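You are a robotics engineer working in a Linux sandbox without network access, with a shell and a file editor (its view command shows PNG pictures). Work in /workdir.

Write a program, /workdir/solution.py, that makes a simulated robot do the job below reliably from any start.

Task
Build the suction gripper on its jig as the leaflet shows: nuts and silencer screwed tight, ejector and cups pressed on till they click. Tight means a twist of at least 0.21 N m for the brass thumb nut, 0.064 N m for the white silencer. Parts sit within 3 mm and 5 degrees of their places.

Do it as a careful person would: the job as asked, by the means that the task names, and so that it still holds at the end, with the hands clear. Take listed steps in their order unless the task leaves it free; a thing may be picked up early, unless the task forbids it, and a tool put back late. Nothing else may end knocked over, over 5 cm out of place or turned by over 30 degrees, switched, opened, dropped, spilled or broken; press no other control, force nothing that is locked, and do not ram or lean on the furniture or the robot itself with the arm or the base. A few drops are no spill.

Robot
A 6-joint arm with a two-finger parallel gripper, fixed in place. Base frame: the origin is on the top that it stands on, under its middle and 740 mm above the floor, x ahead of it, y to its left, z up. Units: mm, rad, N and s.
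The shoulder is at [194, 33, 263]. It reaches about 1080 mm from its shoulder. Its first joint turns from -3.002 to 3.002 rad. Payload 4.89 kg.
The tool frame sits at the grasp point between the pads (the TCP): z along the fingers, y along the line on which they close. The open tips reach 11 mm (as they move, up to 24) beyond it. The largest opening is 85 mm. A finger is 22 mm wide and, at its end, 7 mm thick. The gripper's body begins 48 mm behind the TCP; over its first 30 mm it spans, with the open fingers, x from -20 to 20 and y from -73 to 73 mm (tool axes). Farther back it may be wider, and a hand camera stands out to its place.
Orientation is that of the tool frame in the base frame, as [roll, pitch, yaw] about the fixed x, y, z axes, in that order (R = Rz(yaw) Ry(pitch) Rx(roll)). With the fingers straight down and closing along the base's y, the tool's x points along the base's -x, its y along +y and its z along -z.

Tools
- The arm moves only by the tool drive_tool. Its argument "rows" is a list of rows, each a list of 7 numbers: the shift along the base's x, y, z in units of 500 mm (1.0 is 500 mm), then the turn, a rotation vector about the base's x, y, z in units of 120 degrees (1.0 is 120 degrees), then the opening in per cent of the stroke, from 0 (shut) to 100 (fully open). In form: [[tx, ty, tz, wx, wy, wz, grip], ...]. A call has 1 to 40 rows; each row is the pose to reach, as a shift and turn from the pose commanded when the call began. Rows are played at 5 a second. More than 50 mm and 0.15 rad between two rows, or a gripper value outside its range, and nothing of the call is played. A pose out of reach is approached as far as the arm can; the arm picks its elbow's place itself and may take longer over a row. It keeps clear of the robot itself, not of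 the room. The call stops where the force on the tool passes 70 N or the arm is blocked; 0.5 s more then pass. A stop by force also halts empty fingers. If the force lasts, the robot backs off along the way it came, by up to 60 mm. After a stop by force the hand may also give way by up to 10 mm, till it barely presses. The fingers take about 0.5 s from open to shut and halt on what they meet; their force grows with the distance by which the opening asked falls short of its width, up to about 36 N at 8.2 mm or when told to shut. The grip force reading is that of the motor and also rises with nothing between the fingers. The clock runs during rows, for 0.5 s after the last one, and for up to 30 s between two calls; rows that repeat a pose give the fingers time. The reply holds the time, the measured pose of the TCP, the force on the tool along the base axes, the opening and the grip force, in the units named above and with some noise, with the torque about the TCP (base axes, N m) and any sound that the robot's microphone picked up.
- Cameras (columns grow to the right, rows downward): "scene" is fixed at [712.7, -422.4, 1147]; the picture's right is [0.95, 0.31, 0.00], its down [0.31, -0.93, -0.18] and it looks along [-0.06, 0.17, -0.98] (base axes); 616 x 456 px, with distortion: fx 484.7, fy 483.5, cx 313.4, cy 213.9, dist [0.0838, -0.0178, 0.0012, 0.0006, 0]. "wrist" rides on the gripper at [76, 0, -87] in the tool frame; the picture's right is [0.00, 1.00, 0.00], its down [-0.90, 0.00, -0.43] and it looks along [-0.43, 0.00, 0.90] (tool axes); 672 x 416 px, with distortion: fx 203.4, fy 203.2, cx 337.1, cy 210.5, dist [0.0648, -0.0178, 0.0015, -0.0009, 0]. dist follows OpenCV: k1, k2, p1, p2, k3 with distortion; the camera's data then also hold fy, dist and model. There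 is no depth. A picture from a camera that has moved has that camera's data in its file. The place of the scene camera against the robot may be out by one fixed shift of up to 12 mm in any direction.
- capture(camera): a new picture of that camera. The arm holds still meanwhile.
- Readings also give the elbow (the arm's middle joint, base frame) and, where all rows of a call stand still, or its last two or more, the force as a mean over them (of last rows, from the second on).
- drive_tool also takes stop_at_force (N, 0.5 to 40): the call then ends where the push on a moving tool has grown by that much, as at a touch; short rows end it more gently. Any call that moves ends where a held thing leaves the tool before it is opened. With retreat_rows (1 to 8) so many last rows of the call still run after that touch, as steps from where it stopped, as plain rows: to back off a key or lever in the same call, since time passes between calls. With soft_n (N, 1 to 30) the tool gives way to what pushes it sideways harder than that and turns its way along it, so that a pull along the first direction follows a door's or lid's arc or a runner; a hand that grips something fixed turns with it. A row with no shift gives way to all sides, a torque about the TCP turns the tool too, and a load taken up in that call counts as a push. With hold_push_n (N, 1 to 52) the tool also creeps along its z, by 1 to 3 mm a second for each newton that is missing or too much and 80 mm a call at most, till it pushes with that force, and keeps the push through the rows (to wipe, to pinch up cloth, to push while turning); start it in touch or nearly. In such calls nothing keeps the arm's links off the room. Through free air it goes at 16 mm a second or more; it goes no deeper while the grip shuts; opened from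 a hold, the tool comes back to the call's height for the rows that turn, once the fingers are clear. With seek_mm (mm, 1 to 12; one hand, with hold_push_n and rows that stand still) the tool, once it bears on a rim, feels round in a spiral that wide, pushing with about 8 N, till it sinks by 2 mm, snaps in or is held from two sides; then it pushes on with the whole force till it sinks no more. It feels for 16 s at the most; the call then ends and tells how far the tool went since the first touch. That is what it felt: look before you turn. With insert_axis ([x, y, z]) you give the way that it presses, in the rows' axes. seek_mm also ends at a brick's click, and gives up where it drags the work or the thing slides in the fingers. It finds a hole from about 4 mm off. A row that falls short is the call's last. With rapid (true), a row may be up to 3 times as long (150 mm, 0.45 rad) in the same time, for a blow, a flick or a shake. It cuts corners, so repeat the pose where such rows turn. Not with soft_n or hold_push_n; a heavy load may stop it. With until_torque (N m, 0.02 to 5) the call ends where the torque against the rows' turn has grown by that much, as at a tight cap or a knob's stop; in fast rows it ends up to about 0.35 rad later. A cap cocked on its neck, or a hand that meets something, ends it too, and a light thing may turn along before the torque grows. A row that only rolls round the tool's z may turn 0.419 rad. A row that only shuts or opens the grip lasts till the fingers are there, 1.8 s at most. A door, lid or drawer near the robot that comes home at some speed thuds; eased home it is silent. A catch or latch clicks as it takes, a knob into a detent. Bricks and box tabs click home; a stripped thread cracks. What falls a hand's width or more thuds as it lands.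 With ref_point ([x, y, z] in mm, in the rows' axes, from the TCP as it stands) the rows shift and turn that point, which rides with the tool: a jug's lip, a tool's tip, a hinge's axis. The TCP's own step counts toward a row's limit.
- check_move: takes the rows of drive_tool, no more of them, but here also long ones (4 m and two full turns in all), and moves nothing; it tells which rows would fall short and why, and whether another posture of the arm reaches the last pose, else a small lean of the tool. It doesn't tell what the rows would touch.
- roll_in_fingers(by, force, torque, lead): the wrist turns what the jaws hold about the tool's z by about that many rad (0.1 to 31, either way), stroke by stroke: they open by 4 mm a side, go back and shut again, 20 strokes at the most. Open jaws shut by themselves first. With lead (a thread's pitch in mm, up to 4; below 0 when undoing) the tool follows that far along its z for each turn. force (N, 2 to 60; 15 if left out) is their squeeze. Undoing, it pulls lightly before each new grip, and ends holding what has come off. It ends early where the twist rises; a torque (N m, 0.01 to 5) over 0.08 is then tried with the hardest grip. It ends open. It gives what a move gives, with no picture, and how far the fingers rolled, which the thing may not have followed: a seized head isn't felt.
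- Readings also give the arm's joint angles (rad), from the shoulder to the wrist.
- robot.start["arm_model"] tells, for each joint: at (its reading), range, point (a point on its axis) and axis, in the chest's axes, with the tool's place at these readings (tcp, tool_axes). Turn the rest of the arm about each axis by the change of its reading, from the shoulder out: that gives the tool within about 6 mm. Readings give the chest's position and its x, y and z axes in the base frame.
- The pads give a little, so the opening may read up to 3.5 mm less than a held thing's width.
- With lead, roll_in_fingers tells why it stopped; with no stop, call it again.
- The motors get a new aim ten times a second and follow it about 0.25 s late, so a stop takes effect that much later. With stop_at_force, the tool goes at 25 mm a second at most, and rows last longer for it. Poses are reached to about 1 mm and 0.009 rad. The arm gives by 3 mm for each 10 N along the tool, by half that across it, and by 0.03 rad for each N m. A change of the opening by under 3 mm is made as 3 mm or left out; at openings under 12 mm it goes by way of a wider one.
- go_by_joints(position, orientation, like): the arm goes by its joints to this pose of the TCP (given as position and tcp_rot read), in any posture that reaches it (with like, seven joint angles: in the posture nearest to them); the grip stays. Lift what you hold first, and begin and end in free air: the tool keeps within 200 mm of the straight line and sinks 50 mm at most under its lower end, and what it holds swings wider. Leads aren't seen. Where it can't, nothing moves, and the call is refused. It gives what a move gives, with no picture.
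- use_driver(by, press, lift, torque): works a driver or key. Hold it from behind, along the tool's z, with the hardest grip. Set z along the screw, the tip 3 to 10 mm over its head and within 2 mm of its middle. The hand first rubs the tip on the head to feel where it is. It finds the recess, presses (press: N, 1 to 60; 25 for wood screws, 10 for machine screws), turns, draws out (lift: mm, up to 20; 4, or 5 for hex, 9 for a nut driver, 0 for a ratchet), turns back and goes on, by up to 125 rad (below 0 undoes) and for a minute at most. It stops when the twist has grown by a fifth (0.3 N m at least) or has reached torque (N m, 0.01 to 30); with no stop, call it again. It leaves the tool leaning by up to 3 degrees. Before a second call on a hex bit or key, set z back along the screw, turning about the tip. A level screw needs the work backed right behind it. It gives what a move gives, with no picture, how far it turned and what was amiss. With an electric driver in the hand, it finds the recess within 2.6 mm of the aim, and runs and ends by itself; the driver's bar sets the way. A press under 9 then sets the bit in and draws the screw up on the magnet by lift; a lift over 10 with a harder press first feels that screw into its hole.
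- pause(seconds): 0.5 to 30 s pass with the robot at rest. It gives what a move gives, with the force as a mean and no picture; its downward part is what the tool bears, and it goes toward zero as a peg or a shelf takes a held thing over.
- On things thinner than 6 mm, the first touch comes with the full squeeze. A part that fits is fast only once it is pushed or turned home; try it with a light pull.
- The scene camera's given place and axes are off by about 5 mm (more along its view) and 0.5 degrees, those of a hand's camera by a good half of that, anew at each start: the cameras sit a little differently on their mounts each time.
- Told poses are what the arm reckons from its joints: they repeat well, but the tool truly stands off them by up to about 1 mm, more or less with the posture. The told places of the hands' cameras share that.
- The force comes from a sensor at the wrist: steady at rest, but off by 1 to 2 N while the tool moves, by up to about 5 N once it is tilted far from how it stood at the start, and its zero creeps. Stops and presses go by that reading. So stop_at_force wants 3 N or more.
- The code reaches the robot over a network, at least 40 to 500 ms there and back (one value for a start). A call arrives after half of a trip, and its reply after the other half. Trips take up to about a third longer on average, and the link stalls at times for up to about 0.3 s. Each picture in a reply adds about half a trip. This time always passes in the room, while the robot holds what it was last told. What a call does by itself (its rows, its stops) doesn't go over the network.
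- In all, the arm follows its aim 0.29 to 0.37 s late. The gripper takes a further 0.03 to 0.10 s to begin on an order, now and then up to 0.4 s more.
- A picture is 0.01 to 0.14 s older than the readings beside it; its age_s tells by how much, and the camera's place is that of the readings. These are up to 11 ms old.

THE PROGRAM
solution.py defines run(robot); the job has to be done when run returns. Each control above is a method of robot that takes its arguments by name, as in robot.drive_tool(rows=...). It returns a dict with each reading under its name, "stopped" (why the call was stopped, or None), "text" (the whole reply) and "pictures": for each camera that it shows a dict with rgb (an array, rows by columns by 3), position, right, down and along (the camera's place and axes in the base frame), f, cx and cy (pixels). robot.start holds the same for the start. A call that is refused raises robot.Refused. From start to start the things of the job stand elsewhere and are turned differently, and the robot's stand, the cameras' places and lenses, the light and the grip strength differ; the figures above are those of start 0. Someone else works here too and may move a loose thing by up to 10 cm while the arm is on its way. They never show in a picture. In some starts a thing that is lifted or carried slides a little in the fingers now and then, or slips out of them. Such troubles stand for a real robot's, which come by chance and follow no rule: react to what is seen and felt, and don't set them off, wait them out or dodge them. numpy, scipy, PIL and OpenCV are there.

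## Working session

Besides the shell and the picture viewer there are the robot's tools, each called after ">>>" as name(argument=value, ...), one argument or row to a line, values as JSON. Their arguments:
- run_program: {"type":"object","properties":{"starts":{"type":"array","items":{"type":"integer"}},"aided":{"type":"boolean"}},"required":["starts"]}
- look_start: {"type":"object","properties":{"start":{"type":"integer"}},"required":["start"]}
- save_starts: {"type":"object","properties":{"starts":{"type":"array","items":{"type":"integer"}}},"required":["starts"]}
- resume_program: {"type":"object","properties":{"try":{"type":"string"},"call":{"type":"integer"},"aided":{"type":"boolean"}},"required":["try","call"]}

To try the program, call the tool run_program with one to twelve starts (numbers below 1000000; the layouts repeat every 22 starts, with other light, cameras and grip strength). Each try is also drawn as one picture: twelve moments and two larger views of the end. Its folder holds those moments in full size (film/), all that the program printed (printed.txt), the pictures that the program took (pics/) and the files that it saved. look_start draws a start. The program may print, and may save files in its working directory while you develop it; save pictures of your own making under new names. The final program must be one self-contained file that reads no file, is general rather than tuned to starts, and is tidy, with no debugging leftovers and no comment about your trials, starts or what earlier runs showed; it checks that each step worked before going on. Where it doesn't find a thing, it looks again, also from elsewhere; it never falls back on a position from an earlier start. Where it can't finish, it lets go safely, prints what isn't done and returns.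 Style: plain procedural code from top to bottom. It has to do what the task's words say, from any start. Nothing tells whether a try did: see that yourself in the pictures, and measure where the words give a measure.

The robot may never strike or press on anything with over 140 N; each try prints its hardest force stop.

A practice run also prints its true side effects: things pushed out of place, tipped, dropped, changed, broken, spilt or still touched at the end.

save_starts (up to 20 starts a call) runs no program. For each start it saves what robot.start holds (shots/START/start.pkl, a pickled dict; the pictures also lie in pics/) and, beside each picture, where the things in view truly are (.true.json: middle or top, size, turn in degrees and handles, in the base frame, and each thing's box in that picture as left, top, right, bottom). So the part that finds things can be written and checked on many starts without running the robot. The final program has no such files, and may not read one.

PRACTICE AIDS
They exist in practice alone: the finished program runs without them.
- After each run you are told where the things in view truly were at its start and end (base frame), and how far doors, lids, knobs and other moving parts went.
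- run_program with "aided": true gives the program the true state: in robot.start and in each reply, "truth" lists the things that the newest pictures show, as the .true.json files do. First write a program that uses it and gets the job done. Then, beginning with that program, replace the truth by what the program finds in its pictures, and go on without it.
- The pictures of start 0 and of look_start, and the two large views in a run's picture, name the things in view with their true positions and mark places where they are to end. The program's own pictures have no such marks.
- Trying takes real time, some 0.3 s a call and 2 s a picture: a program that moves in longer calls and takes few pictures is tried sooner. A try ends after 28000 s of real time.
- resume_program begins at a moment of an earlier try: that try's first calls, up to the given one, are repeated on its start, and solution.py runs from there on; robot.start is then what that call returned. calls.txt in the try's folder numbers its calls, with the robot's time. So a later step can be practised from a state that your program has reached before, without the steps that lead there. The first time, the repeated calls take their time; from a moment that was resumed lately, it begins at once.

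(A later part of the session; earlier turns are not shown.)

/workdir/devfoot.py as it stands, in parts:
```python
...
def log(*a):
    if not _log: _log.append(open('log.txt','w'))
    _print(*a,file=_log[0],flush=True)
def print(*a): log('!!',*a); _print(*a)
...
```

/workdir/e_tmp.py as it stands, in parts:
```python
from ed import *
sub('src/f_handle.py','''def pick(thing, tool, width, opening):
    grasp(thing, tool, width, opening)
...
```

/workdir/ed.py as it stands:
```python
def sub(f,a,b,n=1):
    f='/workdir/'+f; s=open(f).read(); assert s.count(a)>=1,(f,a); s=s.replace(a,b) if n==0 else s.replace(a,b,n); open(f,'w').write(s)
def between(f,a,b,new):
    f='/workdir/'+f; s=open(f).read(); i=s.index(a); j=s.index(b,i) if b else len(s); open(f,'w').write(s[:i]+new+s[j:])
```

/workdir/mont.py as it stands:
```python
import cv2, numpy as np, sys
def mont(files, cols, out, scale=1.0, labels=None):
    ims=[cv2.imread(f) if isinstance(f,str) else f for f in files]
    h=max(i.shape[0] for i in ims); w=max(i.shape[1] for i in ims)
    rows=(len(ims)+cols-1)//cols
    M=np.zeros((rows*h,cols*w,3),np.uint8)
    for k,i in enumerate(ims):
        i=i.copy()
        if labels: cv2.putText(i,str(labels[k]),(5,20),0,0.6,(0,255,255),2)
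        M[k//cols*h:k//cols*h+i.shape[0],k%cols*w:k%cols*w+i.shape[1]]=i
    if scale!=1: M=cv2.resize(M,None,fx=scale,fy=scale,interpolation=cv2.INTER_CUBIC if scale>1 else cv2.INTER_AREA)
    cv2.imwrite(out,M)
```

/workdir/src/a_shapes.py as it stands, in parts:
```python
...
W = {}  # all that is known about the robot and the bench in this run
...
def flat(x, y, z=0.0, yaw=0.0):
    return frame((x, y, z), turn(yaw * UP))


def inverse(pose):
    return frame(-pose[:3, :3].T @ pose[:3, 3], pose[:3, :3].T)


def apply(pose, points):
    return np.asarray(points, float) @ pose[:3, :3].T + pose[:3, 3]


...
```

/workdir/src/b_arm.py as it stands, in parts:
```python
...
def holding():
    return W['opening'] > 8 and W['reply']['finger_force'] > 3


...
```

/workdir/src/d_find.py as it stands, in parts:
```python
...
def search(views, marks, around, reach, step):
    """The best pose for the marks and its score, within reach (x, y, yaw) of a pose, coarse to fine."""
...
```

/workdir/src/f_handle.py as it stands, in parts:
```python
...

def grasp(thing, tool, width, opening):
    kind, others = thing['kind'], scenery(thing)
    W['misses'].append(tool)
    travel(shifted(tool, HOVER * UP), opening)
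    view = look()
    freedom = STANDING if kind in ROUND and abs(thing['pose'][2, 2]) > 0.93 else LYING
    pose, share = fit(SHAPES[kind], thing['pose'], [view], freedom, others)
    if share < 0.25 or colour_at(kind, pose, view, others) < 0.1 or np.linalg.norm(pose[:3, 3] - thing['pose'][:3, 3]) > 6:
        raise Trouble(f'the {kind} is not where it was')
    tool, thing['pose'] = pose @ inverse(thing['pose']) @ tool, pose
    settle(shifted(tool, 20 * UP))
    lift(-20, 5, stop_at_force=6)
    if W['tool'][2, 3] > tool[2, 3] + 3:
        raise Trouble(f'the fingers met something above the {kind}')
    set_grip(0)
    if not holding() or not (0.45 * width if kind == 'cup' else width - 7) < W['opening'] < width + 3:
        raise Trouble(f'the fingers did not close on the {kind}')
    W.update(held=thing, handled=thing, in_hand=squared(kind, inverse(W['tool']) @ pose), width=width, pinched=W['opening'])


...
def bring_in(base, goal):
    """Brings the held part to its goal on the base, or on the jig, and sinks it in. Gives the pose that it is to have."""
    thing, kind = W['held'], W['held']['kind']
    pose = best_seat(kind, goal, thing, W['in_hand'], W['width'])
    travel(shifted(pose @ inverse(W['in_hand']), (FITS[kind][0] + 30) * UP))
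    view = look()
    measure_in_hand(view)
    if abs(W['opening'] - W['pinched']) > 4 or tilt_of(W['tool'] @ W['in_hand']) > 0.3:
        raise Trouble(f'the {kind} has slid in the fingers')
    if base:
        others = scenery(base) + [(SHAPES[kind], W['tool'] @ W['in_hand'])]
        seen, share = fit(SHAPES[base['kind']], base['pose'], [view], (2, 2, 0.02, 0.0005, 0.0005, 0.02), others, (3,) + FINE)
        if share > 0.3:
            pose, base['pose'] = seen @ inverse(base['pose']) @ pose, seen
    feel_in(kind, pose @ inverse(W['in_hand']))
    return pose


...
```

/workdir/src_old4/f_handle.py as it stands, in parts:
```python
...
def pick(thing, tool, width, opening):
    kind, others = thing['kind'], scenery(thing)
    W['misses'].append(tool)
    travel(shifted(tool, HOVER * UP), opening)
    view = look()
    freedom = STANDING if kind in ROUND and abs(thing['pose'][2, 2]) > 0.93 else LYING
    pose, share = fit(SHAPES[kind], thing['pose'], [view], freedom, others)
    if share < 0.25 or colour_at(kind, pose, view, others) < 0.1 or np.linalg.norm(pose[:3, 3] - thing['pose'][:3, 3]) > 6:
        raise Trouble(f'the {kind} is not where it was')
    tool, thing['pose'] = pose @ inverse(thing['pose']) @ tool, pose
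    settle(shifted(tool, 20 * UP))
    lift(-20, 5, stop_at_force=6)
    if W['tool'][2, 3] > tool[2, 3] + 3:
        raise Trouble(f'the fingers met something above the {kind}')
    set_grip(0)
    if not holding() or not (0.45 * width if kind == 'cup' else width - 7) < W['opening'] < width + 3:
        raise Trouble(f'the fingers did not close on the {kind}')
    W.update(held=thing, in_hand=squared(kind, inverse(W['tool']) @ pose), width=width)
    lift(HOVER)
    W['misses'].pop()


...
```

```bash
cd /workdir && python3 - <<'E'
import glob,re
for f in sorted(glob.glob('runs/0[34]*/log.txt')):
    L=open(f).read().split('\n'); seen=0
    for i,l in enumerate(L):
        if 'has slid' in l:
            seen+=1
            if seen>2: continue
            pk=[x for x in L[:i] if x.startswith('  picked')][-1].split()[1]
            w=re.findall(r' w([\d.]+)/',[x for x in L[:i] if ' drive ' in x][-1])
            print(f[5:-8],l.split()[4],pk,w,L[i-1][:70])
E
echo; grep -n "!!\|== \|pick \|scan\|picked\|let go" runs/042_start155/log.txt | awk '/== mount rail/{f=1} f' | head -40 | cut -c1-260
```

```text
034_start94 cup w26.8 ['39.1']   in_hand moved [ 0.  -0.  -1.6] [-0.  0. -0.] err[-0.   0.1  0.6] T0
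035_start116 cup w26.2 ['38.4']   in_hand moved [ 0.  -0.  -1.8] [ 0. -0. -0.] err[ 0.3 -0.4  0.7] T1
041_start132 cup w25.9 ['38.4']   in_hand moved [-0.  -0.1 -1.6] [-0. -0.  0.] 
041_start133 cup w26.6 ['39.2']   in_hand moved [-7.6 -0.   3.9] [ -0. -15.  -0.] 
041_start134 cup w26.2 ['38.8']   in_hand moved [ 0.  -0.1 -1.8] [-0. -0. -0.] 
041_start138 cup w26.4 ['38.8']   in_hand moved [-0.   0.1 -0. ] [ 0. -0. -0.] 
041_start146 cup w26.0 ['38.8']   in_hand moved [-0.1  0.  -0. ] [ 0.  0. -0.] 
042_start143 cup w26.0 ['38.4']   in_hand moved [-0.5  0.1 -0. ] [ 0. -0. -0.] 
042_start143 cup w25.6 ['38.4']   in_hand moved [ 0.   0.1 -1.2] [ 0. -0.  0.] 
042_start148 cup w25.1 ['38.4']   in_hand moved [ 0.  -0.1 -1.8] [-0.  -0.1  0. ] 
042_start148 cup w25.1 ['38.4']   in_hand moved [ 0.   0.  -1.4] [-0. -0.  0.] 
042_start150 cup w26.7 ['38.8']   in_hand moved [-1.1  0.1 -0. ] [-0.  0.  0.] 
042_start150 cup w27.2 ['39.2']   in_hand moved [ 0.   0.  -1.6] [ 0. -0. -0.] 

311:== mount rail call 436 t531.5 real 928
318:  scan: rail[ 198 -290   23] T0 0.76=0.85*0.65 
319:  pick rail[ 198 -290   23] T0 0.76=0.85*0.65  tool [ 197.6 -290.2   30.1] y85.3 ax[ 0. -0. -1.] open 42
330:  picked w30.0 in_hand [ 0.1 -0.  29.8] y0.0 ax[ 0.  0. -1.]
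341:  let go rail [ 404.9 -360.8   56. ] y90.3 ax[-0. -0.  1.] tool ax [ 0.    0.01 -1.  ]
347:== mount rail call 471 t571.0 real 954
354:  scan: rail[ 339 -270   22] T0 0.78=0.85*0.68 
355:  pick rail[ 339 -270   22] T0 0.78=0.85*0.68  tool [ 332.6 -276.9   28. ] y-133.0 ax[ 0.27  0.28 -0.92] open 42
364:  picked w30.0 in_hand [ 2.   0.  29.1] y180.0 ax[-0.39 -0.   -0.92]
373:  let go rail [ 260.  -330.8   -0.1] y46.9 ax[-0. -0.  1.] tool ax [ 0.27  0.28 -0.92]
382:  scan: rail[ 260 -331   22] T0 0.84=0.87*0.74 
383:  pick rail[ 260 -331   22] T0 0.84=0.87*0.74  tool [ 260.1 -331.4   29.7] y47.1 ax[ 0. -0. -1.] open 42
391:  picked w30.0 in_hand [ 0.2  0.  30.1] y0.0 ax[-0. -0. -1.]
394:!! Trying again: the rail has left the fingers.
407:  scan: ejector[ 480 -561   13] T0 0.81=0.86*0.72  | sleeve[ 589 -539   11] T0 0.80=0.89*0.77  | sleeve[ 450 -203   11] T0 0.76=0.88*0.71  | rail[ 352 -398   23] T0 0.49=0.64*0.51 
414:  scan: 
422:  scan: rail[ 352 -398   23] T0 0.60=0.77*0.52 
423:!! Trying again: there is no room to move the rail.
431:  scan: 
439:  scan: rail[ 352 -398   23] T0 0.59=0.76*0.51 
440:!! Trying again: there is no room to move the rail.
448:  scan: 
456:  scan: rail[ 352 -398   23] T0 0.58=0.76*0.50 
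457:!! Trying again: there is no room to move the rail.
465:  scan: 
473:  scan: rail[ 352 -398   23] T0 0.60=0.76*0.53 
474:!! Trying again: there is no room to move the rail.
482:  scan: 
490:  scan: rail[ 352 -398   23] T0 0.61=0.76*0.55 
491:!! Trying again: there is no room to move the rail.
499:  scan: 
507:  scan: rail[ 352 -398   23] T0 0.61=0.76*0.55 
508:!! Trying again: there is no room to move the rail.
516:  scan: 
524:  scan: rail[ 352 -398   23] T0 0.59=0.76*0.52 
525:!! Trying again: there is no room to move the rail.
533:  scan: 
541:  scan: rail[ 352 -398   23] T0 0.57=0.75*0.50 
542:!! Trying again: there is no room to move the rail.
550:  scan: 
```

View /workdir/runs/042_start155/film.png

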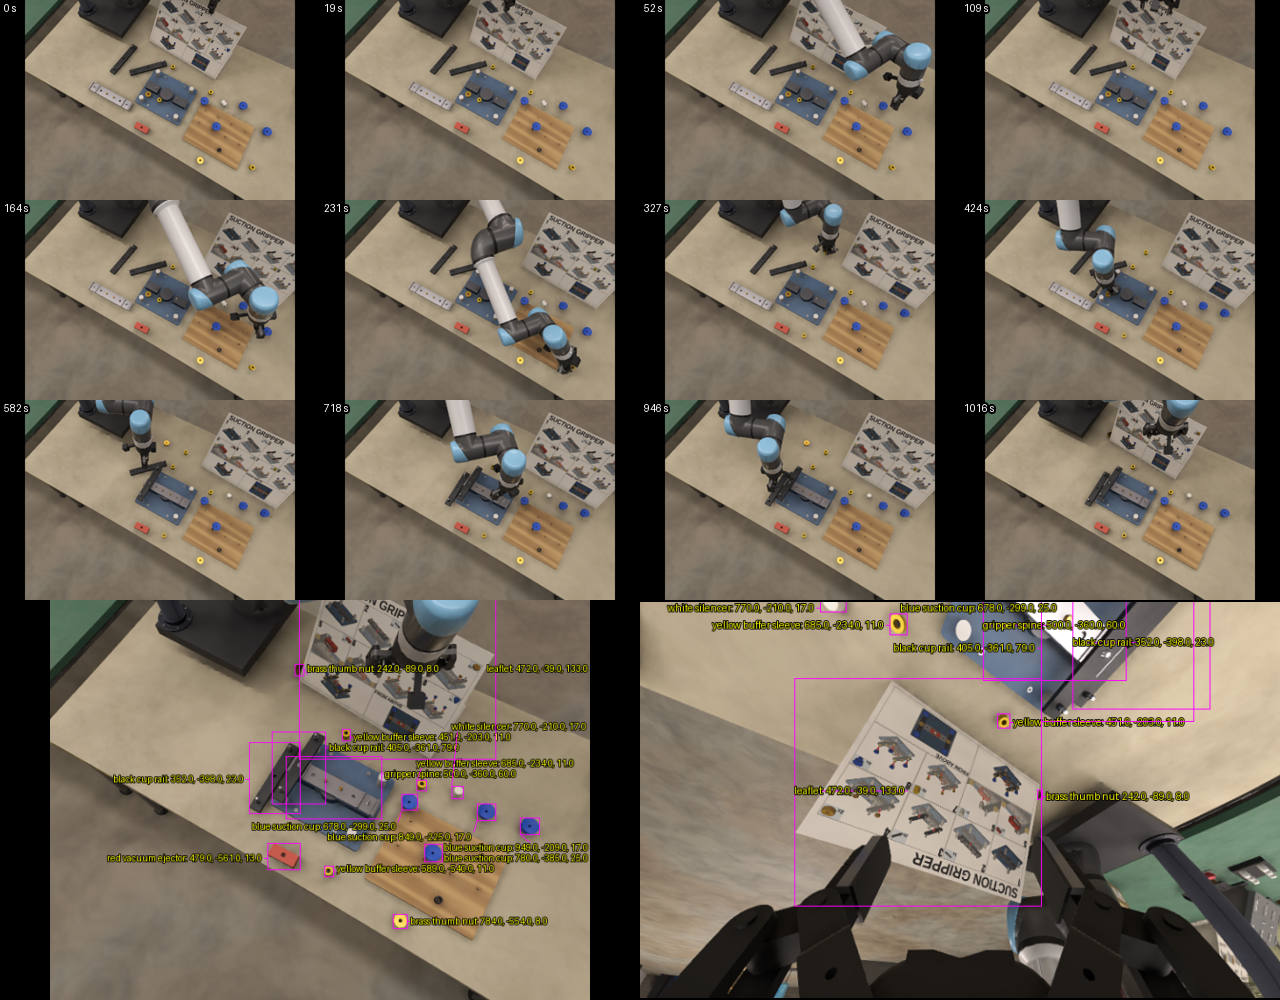

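```bash
cd /workdir && python3 - <<'E'
from ed import sub
f='src/f_handle.py'
sub(f,"""def grasp(thing, tool, width, opening):
""","""def well_held(kind, width):
    \"\"\"Whether the fingers stand as far apart as the part is wide. A cup gives, so they may stand closer on it.\"\"\"
    return holding() and (0.45 * width if kind == 'cup' else width - 7) < W['opening'] < width + 3


def grasp(thing, tool, width, opening):
""")
sub(f,"""    if not holding() or not (0.45 * width if kind == 'cup' else width - 7) < W['opening'] < width + 3:
""","""    if not well_held(kind, width):
""")
sub(f,", width=width, pinched=W['opening'])",", width=width)")
sub(f,"if abs(W['opening'] - W['pinched']) > 4 or tilt_of","if not well_held(kind, W['width']) or tilt_of")
E
grep -n pinched src/*.py mock.py fuzz.py; cat fuzz.py; cat mock.py; wc -l fz_a.txt; grep -v "ok" fz_a.txt | cut -c1-200 | head -40
```

```text
from dv import *
import re, copy
G=globals(); import dv
class R:
    Refused=ZeroDivisionError
    def check_move(s,rows): return {'text':''}
seed=int(sys.argv[1]); N=int(sys.argv[2]); only=sys.argv[3:] 
cks={}
for run in sorted(glob.glob('runs/03[56]_*')):
    for m in re.finditer(r'== mount (\w+) call (\d+)',open(run+'/log.txt').read()): cks.setdefault(m[1],[]).append(f'{run}/ck_{m[2]}.pkl')
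def setup(i):
    rng=np.random.default_rng(i); kind=rng.choice(only or ['spine','rail','rail','nut','nut','ejector','silencer','sleeve','sleeve','cup','cup','cup']); f=rng.choice(cks[kind])
    S=pickle.load(open(f,'rb')); W.clear(); W.update(S); W['robot']=R(); W['misses']=[]
    W['things']=[t for t in W['things'] if t['placed'] or t['score']>.3]
    if not loose(kind): return None
    th=loose(kind)[rng.integers(len(loose(kind)))]; others=room(th); a=middle_of(th)
    for _ in range(300):
        u=rng.choice([0,rng.uniform(),1]); p=a+(W['jig'][:3,3]-a)*u+np.r_[rng.normal(0,35+55*(u==1),2),0]
        groups=ways_to_lie(kind,rng.uniform(0,6.3)); 
        if kind=='nut': groups=[groups[j] for j in (0,2,5)]
        if kind=='sleeve': groups=[groups[j] for j in (0,2)]
        if kind=='cup': groups=[groups[j] for j in (0,2,3,6)]
        g=groups[rng.integers(len(groups))]; axes=turn(rng.uniform(0,6.3)*UP)@g[0]
        def ok(p):
            pose=resting(kind,p,axes); fl=floor_under(apply(pose,SHAPES[kind]['points'][::3]))
            return fl.max()==floor_under(p[None])[0] and clearance(kind,shifted(pose,.6*UP),others)>0.3 and np.hypot(p[0]-60,p[1])<1040 and -235<apply(inverse(W['jig']),p)[1]
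        if not ok(p): continue
        if rng.uniform()<.5:
            d=heading(rng.uniform(0,6.3))*2
            for _ in range(25):
                if ok(p+d): p=p+d
        th['pose']=resting(kind,p,axes); return th,f
def say(t): return f"{t['kind']} {apply(inverse(W['jig']),middle_of(t)).round().astype(int)} r{np.hypot(*(middle_of(t)[:2]-(60,0))):.0f} T{np.degrees(tilt_of(t['pose'])):.0f}"
def trial(th):
    steps=[]
    for n in range(9):
        if best_grip(th,True): return True,steps
        t=th; grip=grip_to_move(th)
        if grip is None:
            apart=[(clearance(th['kind'],th['pose'],[(SHAPES[o['kind']],o['pose'])]),o) for o in loose() if o is not th]
            t=next((o for s,o in sorted(apart,key=lambda p:p[0]) if s<60 and grip_to_move(o)),None); grip=t and grip_to_move(t)
        if not grip:
            steps.append('noroom')
            if steps.count('noroom')>1: return False,steps
            continue
        ih=squared(t['kind'],inverse(grip[0])@t['pose']); rest=free_rest(t,grip[0],ih,grip[1]); tl=tilt_of(rest); k=t['kind']
        if k in LONG and tl<.9: rest=resting(k,apply(rest,SHAPES[k]['middle']),turn(swing(rest[:3,2],UP))@rest[:3,:3])
        t['pose']=rest; steps.append(('' if t is th else k)+f'T{np.degrees(tl):.0f}')
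    return False,steps
if __name__=='__main__':
  for i in range(seed,seed+N):
    s=setup(i)
    if not s: continue
    t0=time.time(); d=say(s[0]); ok,steps=trial(s[0]); print('ok  ' if ok else 'FAIL',i,s[1][5:],d,steps,f'{time.time()-t0:.0f}s',flush=True)
from dv import *
import dv, os
G=dv.__dict__
JIGS={0:(600,-110),1:(500,-360),2:(650,-10),3:(500,-260),4:(550,-310),5:(550,-60),6:(537.4,99,45),7:(600,-160),8:(500,-260),9:(500,-360),10:(600,-60),11:(500,-360),12:(450,-310),13:(650,-110),14:(500,-360),15:(360.6,417.2,45),16:(450,-310),17:(550,-160),18:(550,-60),19:(608.1,169.7,45),20:(537.7,28,45),21:(600,40)}
rng=np.random.default_rng(int(os.environ.get("SEED",0)))
class R:
    Refused=ZeroDivisionError
    def __init__(s,n):
        s.start=pickle.load(open(f'/workdir/shots/{n}/start.pkl','rb')); s.T=frame(s.start['position'],Rotation.from_euler('xyz',s.start['tcp_rot']).as_matrix()); s.aim=s.T
        s.m=inverse(s.T)@make_view(s.start['pictures']['wrist'])['told']
        j=JIGS[n]; s.jig=flat(j[0],j[1],0,np.radians(j[2]) if len(j)>2 else 0); s.board=s.jig@flat(305,-40.5); s.leaf=true_leaflet(n)
        if s.leaf is None: s.leaf=s.jig@flat(20,200)
        W.clear(); W.update(jig=s.jig,board=s.board); s.things=true_things(n); s.held=None; s.w=85.; s.calls=0; s.pics=0; s.rows=0; s.ev=[]; s.F=0; s.hit=set(); s.leafheld=None
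        if os.environ.get('FLIP'):
            for kind in os.environ['FLIP'].split(','):
                t=[t for t in s.things if t['kind']==kind][0]; t['pose']=resting(kind,middle_of(t),t['pose'][:3,:3]@turn((np.pi/(2 if kind in('rail','spine') else 1),0,0)))
    def reply(s,stopped=None,**k):
        s.calls+=1
        return dict(position=s.T[:3,3].round(1).tolist(),tcp_rot=Rotation.from_matrix(s.T[:3,:3]).as_euler('xyz').round(3).tolist(),text='',stopped=stopped,grip_width=s.w,finger_force=30. if s.held or s.leafheld is not None else 0.,force=[0,0,0],**{'joint angles':[0]*7},**k)
    def stop_height(s,p,force):
        k=s.held['kind']; sp=s.jig@flat(0,0,40)
        goals={'spine':[(0,0,0)],'rail':[(95*a,0,16) for a in BOTH],'nut':[(95*a,0,30) for a in BOTH],'ejector':[(0,0,16)],'silencer':[(0,0,34)],'sleeve':[(95*a,80*b,30) for a in BOTH for b in BOTH],'cup':[(95*a,80*b,52) for a in BOTH for b in BOTH]}[k]
        for g in apply(sp,goals):
            d=np.linalg.norm(g[:2]-p[:2,3])
            if d<6 and p[2,3]>g[2]-3 and tilt_of(p)<.1: return g[2]+(FITS[k][0] if d>0.8 and p[2,3]>g[2]+FITS[k][0]-1.6 or d>2 else 0 if force>20 else FITS[k][0]-FITS[k][1])
        return resting(k,apply(p,SHAPES[k]['middle']),p[:3,:3])[2,3]
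    def drive_tool(s,rows,stop_at_force=None,**kw):
        assert 1<=len(rows)<=40; base=s.aim; prev=base; stopped=None; k={}
        for r in rows:
            s.rows+=1
            T=frame(base[:3,3]+500*np.array(r[:3]),turn(np.radians(120)*np.array(r[3:6]))@base[:3,:3]); d=inverse(prev)@T
            assert np.linalg.norm(d[:3,3])<=50 and np.linalg.norm(turn_of(d[:3,:3]))<=.15,(d,len(rows)); prev=T
            q=joints_for(T)
            if q is None or (q<(-2.96,-.6,.035,-1.15,0,-3.05)).any() or (q>(2.96,1.95,2.86,4.76,2.96,3.05)).any(): s.hit.add('range')
            else:
                _,c,rad=arm_at(q)
                if gap(c,[(LEAFLET,s.leaf@LEAFLET_LEAN)],rad)<0: s.hit.add('arm-leaflet')
            if s.held:
                p=T@s.ih; h=s.stop_height(p,stop_at_force or 0) if T[2,3]<s.T[2,3]-.01 else -99
                if p[2,3]<h:
                    T=shifted(T,(h-p[2,3])*UP); stopped='force'
                    if (stop_at_force or 0)>20: k['heard']='snap'
                s.held['pose']=T@s.ih
            if s.leafheld is not None:
                s.leaf=T@s.leafheld
                if s.leaf[2,3]<-.5: T=shifted(T,-s.leaf[2,3]*UP); s.leaf=T@s.leafheld; stopped='force'
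            s.T=s.aim=T; want=r[6]*.85
            if s.leafheld is not None:
                if want>10: s.leafheld=None; s.w=want; s.ev.append('leaflet->%s'%(inverse(s.jig)@s.leaf)[:2,3].round())
            elif s.held:
                if want>s.w+3: s.release(); s.w=want
            elif want<s.w-8 and (want==0 or abs(want-31)<.01) and len(rows)==3:
                t=min(s.things,key=lambda t:np.linalg.norm(middle_of(t)-apply(T,(0,0,15))))
                if T[2,3]>200: s.leafheld=inverse(T)@s.leaf; s.w=3.; continue
                s.held=t; s.ih=squared(t['kind'],inverse(T)@t['pose']); s.w=np.ptp(apply(s.ih,SHAPES[t['kind']]['points'])[:,1])-1 if t['kind'] in ROUND or abs(s.ih[1,2])<.5 else 2*GRIPS[t['kind']][1]
                if t['kind']=='cup': s.w=26
                s.note=f"{t['kind']}({np.linalg.norm(middle_of(t)[:2]-(60,0)):.0f} T{np.degrees(tilt_of(t['pose'])):.0f} L{np.degrees(angle_between(T[:3,2],-UP)):.0f}"
            else: s.w=want
            if T[2,3]<200 and gap(apply(T,hand_shape(round(s.w))['points']),[(JIG,s.jig),(LEAFLET,s.leaf@LEAFLET_LEAN)]+[(SHAPES[t['kind']],t['pose']) for t in s.things if t is not s.held])<-1: s.hit.add(f'hand@{s.calls}')
            if stopped: break
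        return s.reply(stopped,**k)
    def release(s):
        t=s.held; s.held=None; tl=tilt_of(t['pose'])
        if t['pose'][2,3]<35:
            s.ev.append(s.note+f"->T{np.degrees(tl):.0f} L{np.degrees(angle_between(s.T[:3,2],-UP)):.0f})")
            if 0.5<tl<2.1 and t['kind'] in ROUND:
                a=t['pose'][:3,2]; t['pose']=resting(t['kind'],middle_of(t),turn(swing(UP,a)*(0.94 if t['kind']=='cup' else 0.8 if t['kind']=='nut' and tl<1.28 else np.pi/2)/tl))
        else: t['fixed']=True
    def roll_in_fingers(s,by,lead,torque):
        if s.held: t=s.held; t['pose']=shifted(t['pose'],(FITS[t['kind']][1]-FITS[t['kind']][0])*UP); s.T=s.aim=shifted(s.T,(FITS[t['kind']][1]-FITS[t['kind']][0])*UP); s.release(); s.w+=10
        return s.reply('the twist at the wrist rose to the torque asked for',**{'fingers rolled':19.})
    def check_move(s,rows):
        assert 1<=len(rows)<=40; s.checks=getattr(s,'checks',0)+1; return {'text':'every row is in reach'}
    def capture(s,camera):
        s.pics+=1; a=s.T@s.m
        return {'pictures':{camera:dict(s.start['pictures'][camera],**(dict(position=a[:3,3],right=a[:3,0],down=a[:3,1],along=a[:3,2]) if camera=='wrist' else {}))}}
def near(kind,pose):
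    c=[t for t in rb.things if t['kind']==kind and np.linalg.norm(middle_of(t)-apply(pose,SHAPES[kind]['middle']))<9]; return c[0] if c else None
def m_fit(form,pose,views,freedom,others=(),spreads=0,axes=0):
    if form is BOARD: return rb.board,.7
    if form is LEAFLET: return rb.leaf@LEAFLET_LEAN,.7
    k=[k for k in SHAPES if SHAPES[k] is form][0]; t=near(k,pose)
    if not t: return pose,0.
    return shifted(pose,middle_of(t)-apply(pose,form['middle'])+np.r_[rng.normal(0,.4,2),0]),.7
def m_scan(views,centre,reach,astray=None):
    within=lambda t:(np.abs(apply(inverse(centre),middle_of(t))[:2])<reach).all()
    new=[dict(kind=t['kind'],pose=t['pose'],score=rng.uniform(.5,.7),placed=False,high=False) for t in rb.things if within(t) and not t.get('fixed') and t is not rb.held]
    W['things']=[t for t in W['things'] if t['placed'] or t is W['held'] or not within(t)]+new; return new
def m_layers(view):
    im=np.ones(view['image'].shape[:2],np.float32); P=project(view,apply(rb.jig,list(product((560,760),(230,430),(0,90)))))
    cv2.fillConvexPoly(im,cv2.convexHull(np.int32(P[P[:,0]>-90])),0); return {'bench':im}
G.update(left_at=lambda k,g:None,fit=m_fit,scan=m_scan,colour_at=lambda k,p,v,o:0.7*bool(near(k,p)),find_jig=lambda v:(rb.jig,1),search=lambda *a:(rb.jig,1),find_board=lambda v:(rb.board,1),find_leaflet=lambda v:(rb.leaf,1),calibrate=lambda v:True,note_bench_tone=lambda v:0,layers=m_layers)
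if __name__=='__main__':
  for n in map(int,sys.argv[1:]):
    rb=R(n); t=time.time(); G['print']=lambda *a:rb.ev.append('['+' '.join(map(str,a)).replace('Trying again: ','')+']'); run(rb)
    print(n,'%.0fs'%(time.time()-t),rb.calls,rb.checks,rb.pics,rb.rows,rb.hit or '',*rb.ev,flush=True)
172 fz_a.txt
FAIL 21 036_start126/ck_591.pkl nut [89 35 18] r553 T180 ['noroom', 'noroom'] 12s
FAIL 24 035_start116/ck_534.pkl nut [92 50 18] r544 T180 ['cupT0', 'noroom', 'noroom'] 26s
FAIL 45 035_start120/ck_893.pkl cup [114  35  30] r654 T90 ['noroom', 'noroom'] 309s
FAIL 78 035_start117/ck_745.pkl sleeve [91 45 21] r641 T0 ['noroom', 'noroom'] 79s
FAIL 88 035_start113/ck_843.pkl silencer [ 41 -32  27] r562 T180 ['noroom', 'noroom'] 41s
FAIL 103 035_start115/ck_562.pkl silencer [87 59 27] r578 T0 ['noroom', 'noroom'] 40s
FAIL 105 036_start123/ck_435.pkl nut [ 61 -54  18] r672 T180 ['noroom', 'noroom'] 10s
FAIL 127 035_start111/ck_583.pkl silencer [30 34 27] r572 T0 ['noroom', 'noroom'] 34s
FAIL 129 035_start116/ck_644.pkl silencer [29 33 27] r495 T180 ['noroom', 'noroom'] 42s
FAIL 149 035_start111/ck_512.pkl nut [77 58 18] r599 T180 ['noroom', 'noroom'] 12s
FAIL 160 036_start122/ck_280.pkl spine [-221 -192   22] r529 T90 ['nutT0', 'nutT0', 'railT0', 'railT0', 'railT0', 'railT0', 'railT0', 'railT0', 'railT0'] 133s
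FAIL 165 035_start117/ck_841.pkl sleeve [-40 -33  20] r535 T90 ['noroom', 'noroom'] 43s
FAIL 181 036_start127/ck_578.pkl sleeve [ 89 -32  21] r610 T0 ['noroom', 'noroom'] 28s
FAIL 184 035_start110/ck_345.pkl nut [-50  36  18] r495 T180 ['noroom', 'noroom'] 9s
FAIL 186 035_start121/ck_273.pkl spine [ -49 -199   22] r685 T90 ['sleeveT0', 'silencerT0', 'silencerT0', 'silencerT0', 'silencerT0', 'silencerT0', 'silencerT0', 'silencerT0', 'silencerT0'] 281s
```

```bash
cd /workdir && python3 - <<'E'
import glob,re,pickle,numpy as np
from dv import *
n=0;runs=0
for f in sorted(glob.glob('runs/0[234]*/log.txt')):
    T=open(f).read(); L=T.split('\n'); m=re.search(r'calibrate \w+ \[ *([-\d.]+) +([-\d.]+) +[-\d.]+ *\] y([-\d.]+)',T)
    if not m: continue
    runs+=1
    J=inverse(flat(float(m[1]),float(m[2]),0,np.radians(float(m[3]))))
    for i,l in enumerate(L):
        if 'has left' in l and '!!' in l:
            kind=l.split()[4]; j=[k for k in range(i) if L[k].startswith('  picked')][-1]
            nd=sum(' drive ' in x for x in L[j:i]); d=[x for x in L[:i] if ' drive ' in x][-1]
            p=np.array(eval(re.search(r' p(\[.*?\])',d)[1])); nx=[x for x in L[i:] if x.startswith('  pick '+kind)]
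            q=nx and re.search(r'\[([-\d ]+)\] T(\d+)',nx[0])
            print(f[5:-8],kind,'drive',nd,apply(J,p).round().astype(int),'->',q and (apply(J,np.array(q[1].split(),float)).round().astype(int).tolist(),q[2]))
print(runs)
E
```

```text
025_start11 cup drive 20 [395 202  86] -> ([394, 202, 17], '0')
026_start45 nut drive 18 [-81 -41  88] -> ([284, -196, 8], '0')
026_start45 nut drive 21 [-241    0   76] -> ([-226, -6, 8], '0')
026_start51 cup drive 78 [176 -41  84] -> ([139, -27, 20], '53')
030_start68 rail drive 15 [ 95  -1 109] -> ([-187, 6, 22], '0')Traceback (most recent call last):
  File "<stdin>", line 11, in <module>
IndexError: list index out of range
```

```bash
cd /workdir && python3 - <<'E'
import glob,re,pickle,numpy as np
from dv import *
n=0;runs=0
for f in sorted(glob.glob('runs/0[34]*/log.txt')):
    T=open(f).read(); L=T.split('\n'); m=re.search(r'calibrate \w+ \[ *([-\d.]+) +([-\d.]+) +[-\d.]+ *\] y([-\d.]+)',T)
    if not m: continue
    runs+=1
    J=inverse(flat(float(m[1]),float(m[2]),0,np.radians(float(m[3]))))
    for i,l in enumerate(L):
        if 'has left' in l and '!!' in l:
          try:
            kind=l.split()[4]; j=[k for k in range(i) if L[k].startswith('  picked')][-1]
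            nd=sum(' drive ' in x for x in L[j:i]); d=[x for x in L[:i] if ' drive ' in x][-1]
            p=np.array(eval(re.search(r' p(\[.*?\])',d)[1])); nx=[x for x in L[i:] if x.startswith('  scan')]
            q=re.findall(kind+r'\[([-\d ]+)\] T(\d+)',nx[0]); q=sorted(q,key=lambda a:np.linalg.norm(np.array(a[0].split(),float)[:2]-p[:2]))[:1]
            print(f[5:-8],kind,nd,apply(J,p).round().astype(int),'->',q and (apply(J,np.array(q[0][0].split(),float)).round().astype(int).tolist(),q[0][1]))
          except Exception as e: pass
print(runs)
E
```

```text
030_start68 rail 15 [ 95  -1 109] -> []
030_start79 spine 1 [  0   0 106] -> ([-218, -169, 19], '0')
030_start81 cup 22 [  91 -210   68] -> ([98, -208, 16], '80')
034_start100 spine 7 [  1   5 106] -> ([3, 15, 67], '22')
034_start100 rail 7 [ 95  -6 140] -> []
034_start104 spine 1 [-245 -186   76] -> ([-247, -180, 19], '0')
034_start104 spine 7 [ -1   2 106] -> ([0, 9, 67], '23')
034_start104 rail 1 [-270   68   79] -> ([-267, 72, 23], '0')
034_start104 nut 7 [ 95   1 150] -> ([251, 136, 8], '0')
034_start104 ejector 7 [  0   1 140] -> []
034_start104 silencer 8 [ 25 -11 193] -> []
034_start105 spine 7 [ -1  -1 106] -> ([-4, 4, 67], '0')
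034_start105 rail 8 [-50   9 181] -> ([-50, 9, 79], '0')
034_start105 nut 7 [-96  -2 139] -> []
034_start105 ejector 10 [  1   0 116] -> ([3, -6, 82], '34')
034_start105 silencer 7 [ -1   4 150] -> ([-7, -154, 11], '90')
034_start105 sleeve 7 [-100  -79  162] -> ([-318, -137, 11], '0')
034_start105 cup 9 [-97 -78 157] -> ([-70, -152, 17], '0')
034_start107 spine 8 [-28 -35 149] -> ([-49, -57, 33], '93')
034_start109 rail 9 [ 94   0 114] -> ([95, 0, 79], '0')
034_start109 nut 7 [ 93   0 139] -> ([118, -198, 8], '0')
034_start109 ejector 7 [  0   1 128] -> []
034_start109 silencer 7 [ -1   0 150] -> []
034_start109 sleeve 7 [ 97  81 161] -> ([238, -54, 19], '0')
034_start88 spine 10 [-1  0 93] -> ([-5, -4, 66], '3')
034_start88 rail 7 [-95   0 152] -> ([-95, 0, 79], '0')
034_start88 nut 7 [-94   0 138] -> []
034_start88 ejector 10 [  0  -1 115] -> ([2, -6, 82], '34')
034_start91 spine 13 [ 0  0 94] -> ([1, -3, 72], '7')
034_start91 nut 7 [-89   4 138] -> ([-50, 7, 64], '180')
034_start91 ejector 9 [  0  -1 116] -> ([3, -7, 82], '34')
034_start91 silencer 7 [  0   0 150] -> []
034_start91 cup 10 [-95 -79 158] -> []
034_start92 spine 7 [  0   0 119] -> ([-3, -3, 68], '6')
034_start92 nut 7 [-95   4 139] -> []
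034_start92 nut 1 [-242 -120   79] -> ([-241, -119, 8], '0')
034_start92 nut 2 [-148  -55  113] -> ([-221, -109, 8], '0')
034_start93 rail 9 [ 95   0 114] -> ([95, 0, 79], '0')
034_start93 ejector 7 [  0   0 128] -> ([3, -6, 81], '31')
034_start94 spine 10 [ 1  0 94] -> ([-1, -3, 73], '7')
034_start94 ejector 11 [  0   0 115] -> []
034_start94 sleeve 7 [-96 -78 174] -> ([-95, -80, 81], '0')
034_start96 spine 7 [  0   0 106] -> ([-4, -1, 73], '7')
034_start96 rail 7 [-95   0 152] -> ([-95, -1, 79], '0')
034_start96 nut 7 [-94  -1 138] -> []
034_start96 ejector 14 [  1   0 115] -> ([4, -6, 82], '34')
034_start96 silencer 7 [  0  -2 149] -> []
034_start96 sleeve 7 [-95 -79 175] -> ([-95, -80, 81], '0')
034_start96 cup 10 [-94 -81 157] -> []
034_start97 spine 7 [ -1   4 106] -> ([1, 6, 70], '1')
034_start97 rail 7 [-95   2 140] -> ([-94, 1, 79], '0')
034_start97 nut 7 [-95   0 150] -> ([0, 211, 8], '0')
034_start97 silencer 9 [ -1   0 142] -> []
034_start97 sleeve 7 [-95 -79 161] -> ([-97, -78, 81], '0')
035_start112 sleeve 1 [363 -63  89] -> ([309, -94, 18], '90')
035_start113 ejector 2 [-194  -52  171] -> ([-251, -53, 13], '0')
035_start114 silencer 5 [-201  262   49] -> ([-202, 214, 10], '90')
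035_start114 rail 2 [ 95   0 141] -> []
035_start116 sleeve 2 [404  -1  86] -> ([385, 91, 11], '0')
035_start117 cup 3 [ -23 -180   82] -> ([74, -144, 16], '81')
035_start120 ejector 2 [-360   -9   79] -> ([-375, -37, 14], '90')
036_start123 silencer 2 [ 118 -198   83] -> ([142, -98, 11], '90')
036_start126 ejector 1 [-300    0   81] -> ([-307, 33, 15], '90')
036_start126 ejector 1 [-271   13   82] -> ([-274, 48, 13], '0')
036_start128 rail 2 [388 119 101] -> ([372, 93, 23], '0')
041_start132 rail 2 [-248    0  101] -> ([-268, 7, 23], '0')
041_start138 rail 6 [-94  -1 103] -> ([-95, 0, 79], '0')
042_start147 silencer 6 [352 200  50] -> ([376, 223, 11], '90')
042_start147 nut 1 [258 125  78] -> ([257, 114, 8], '0')
042_start147 nut 1 [240  -2  86] -> ([239, -7, 16], '0')
042_start147 ejector 2 [-273  225  149] -> ([-327, 168, 13], '0')
042_start151 ejector 1 [-395    8   80] -> ([-398, 62, 15], '90')
042_start151 ejector 2 [-369  -29  152] -> ([-463, -119, 15], '90')
042_start155 nut 1 [-81 -41  88] -> ([-81, -41, 18], '0')
042_start155 rail 2 [-89 -23 174] -> ([-148, -37, 23], '0')
66
```

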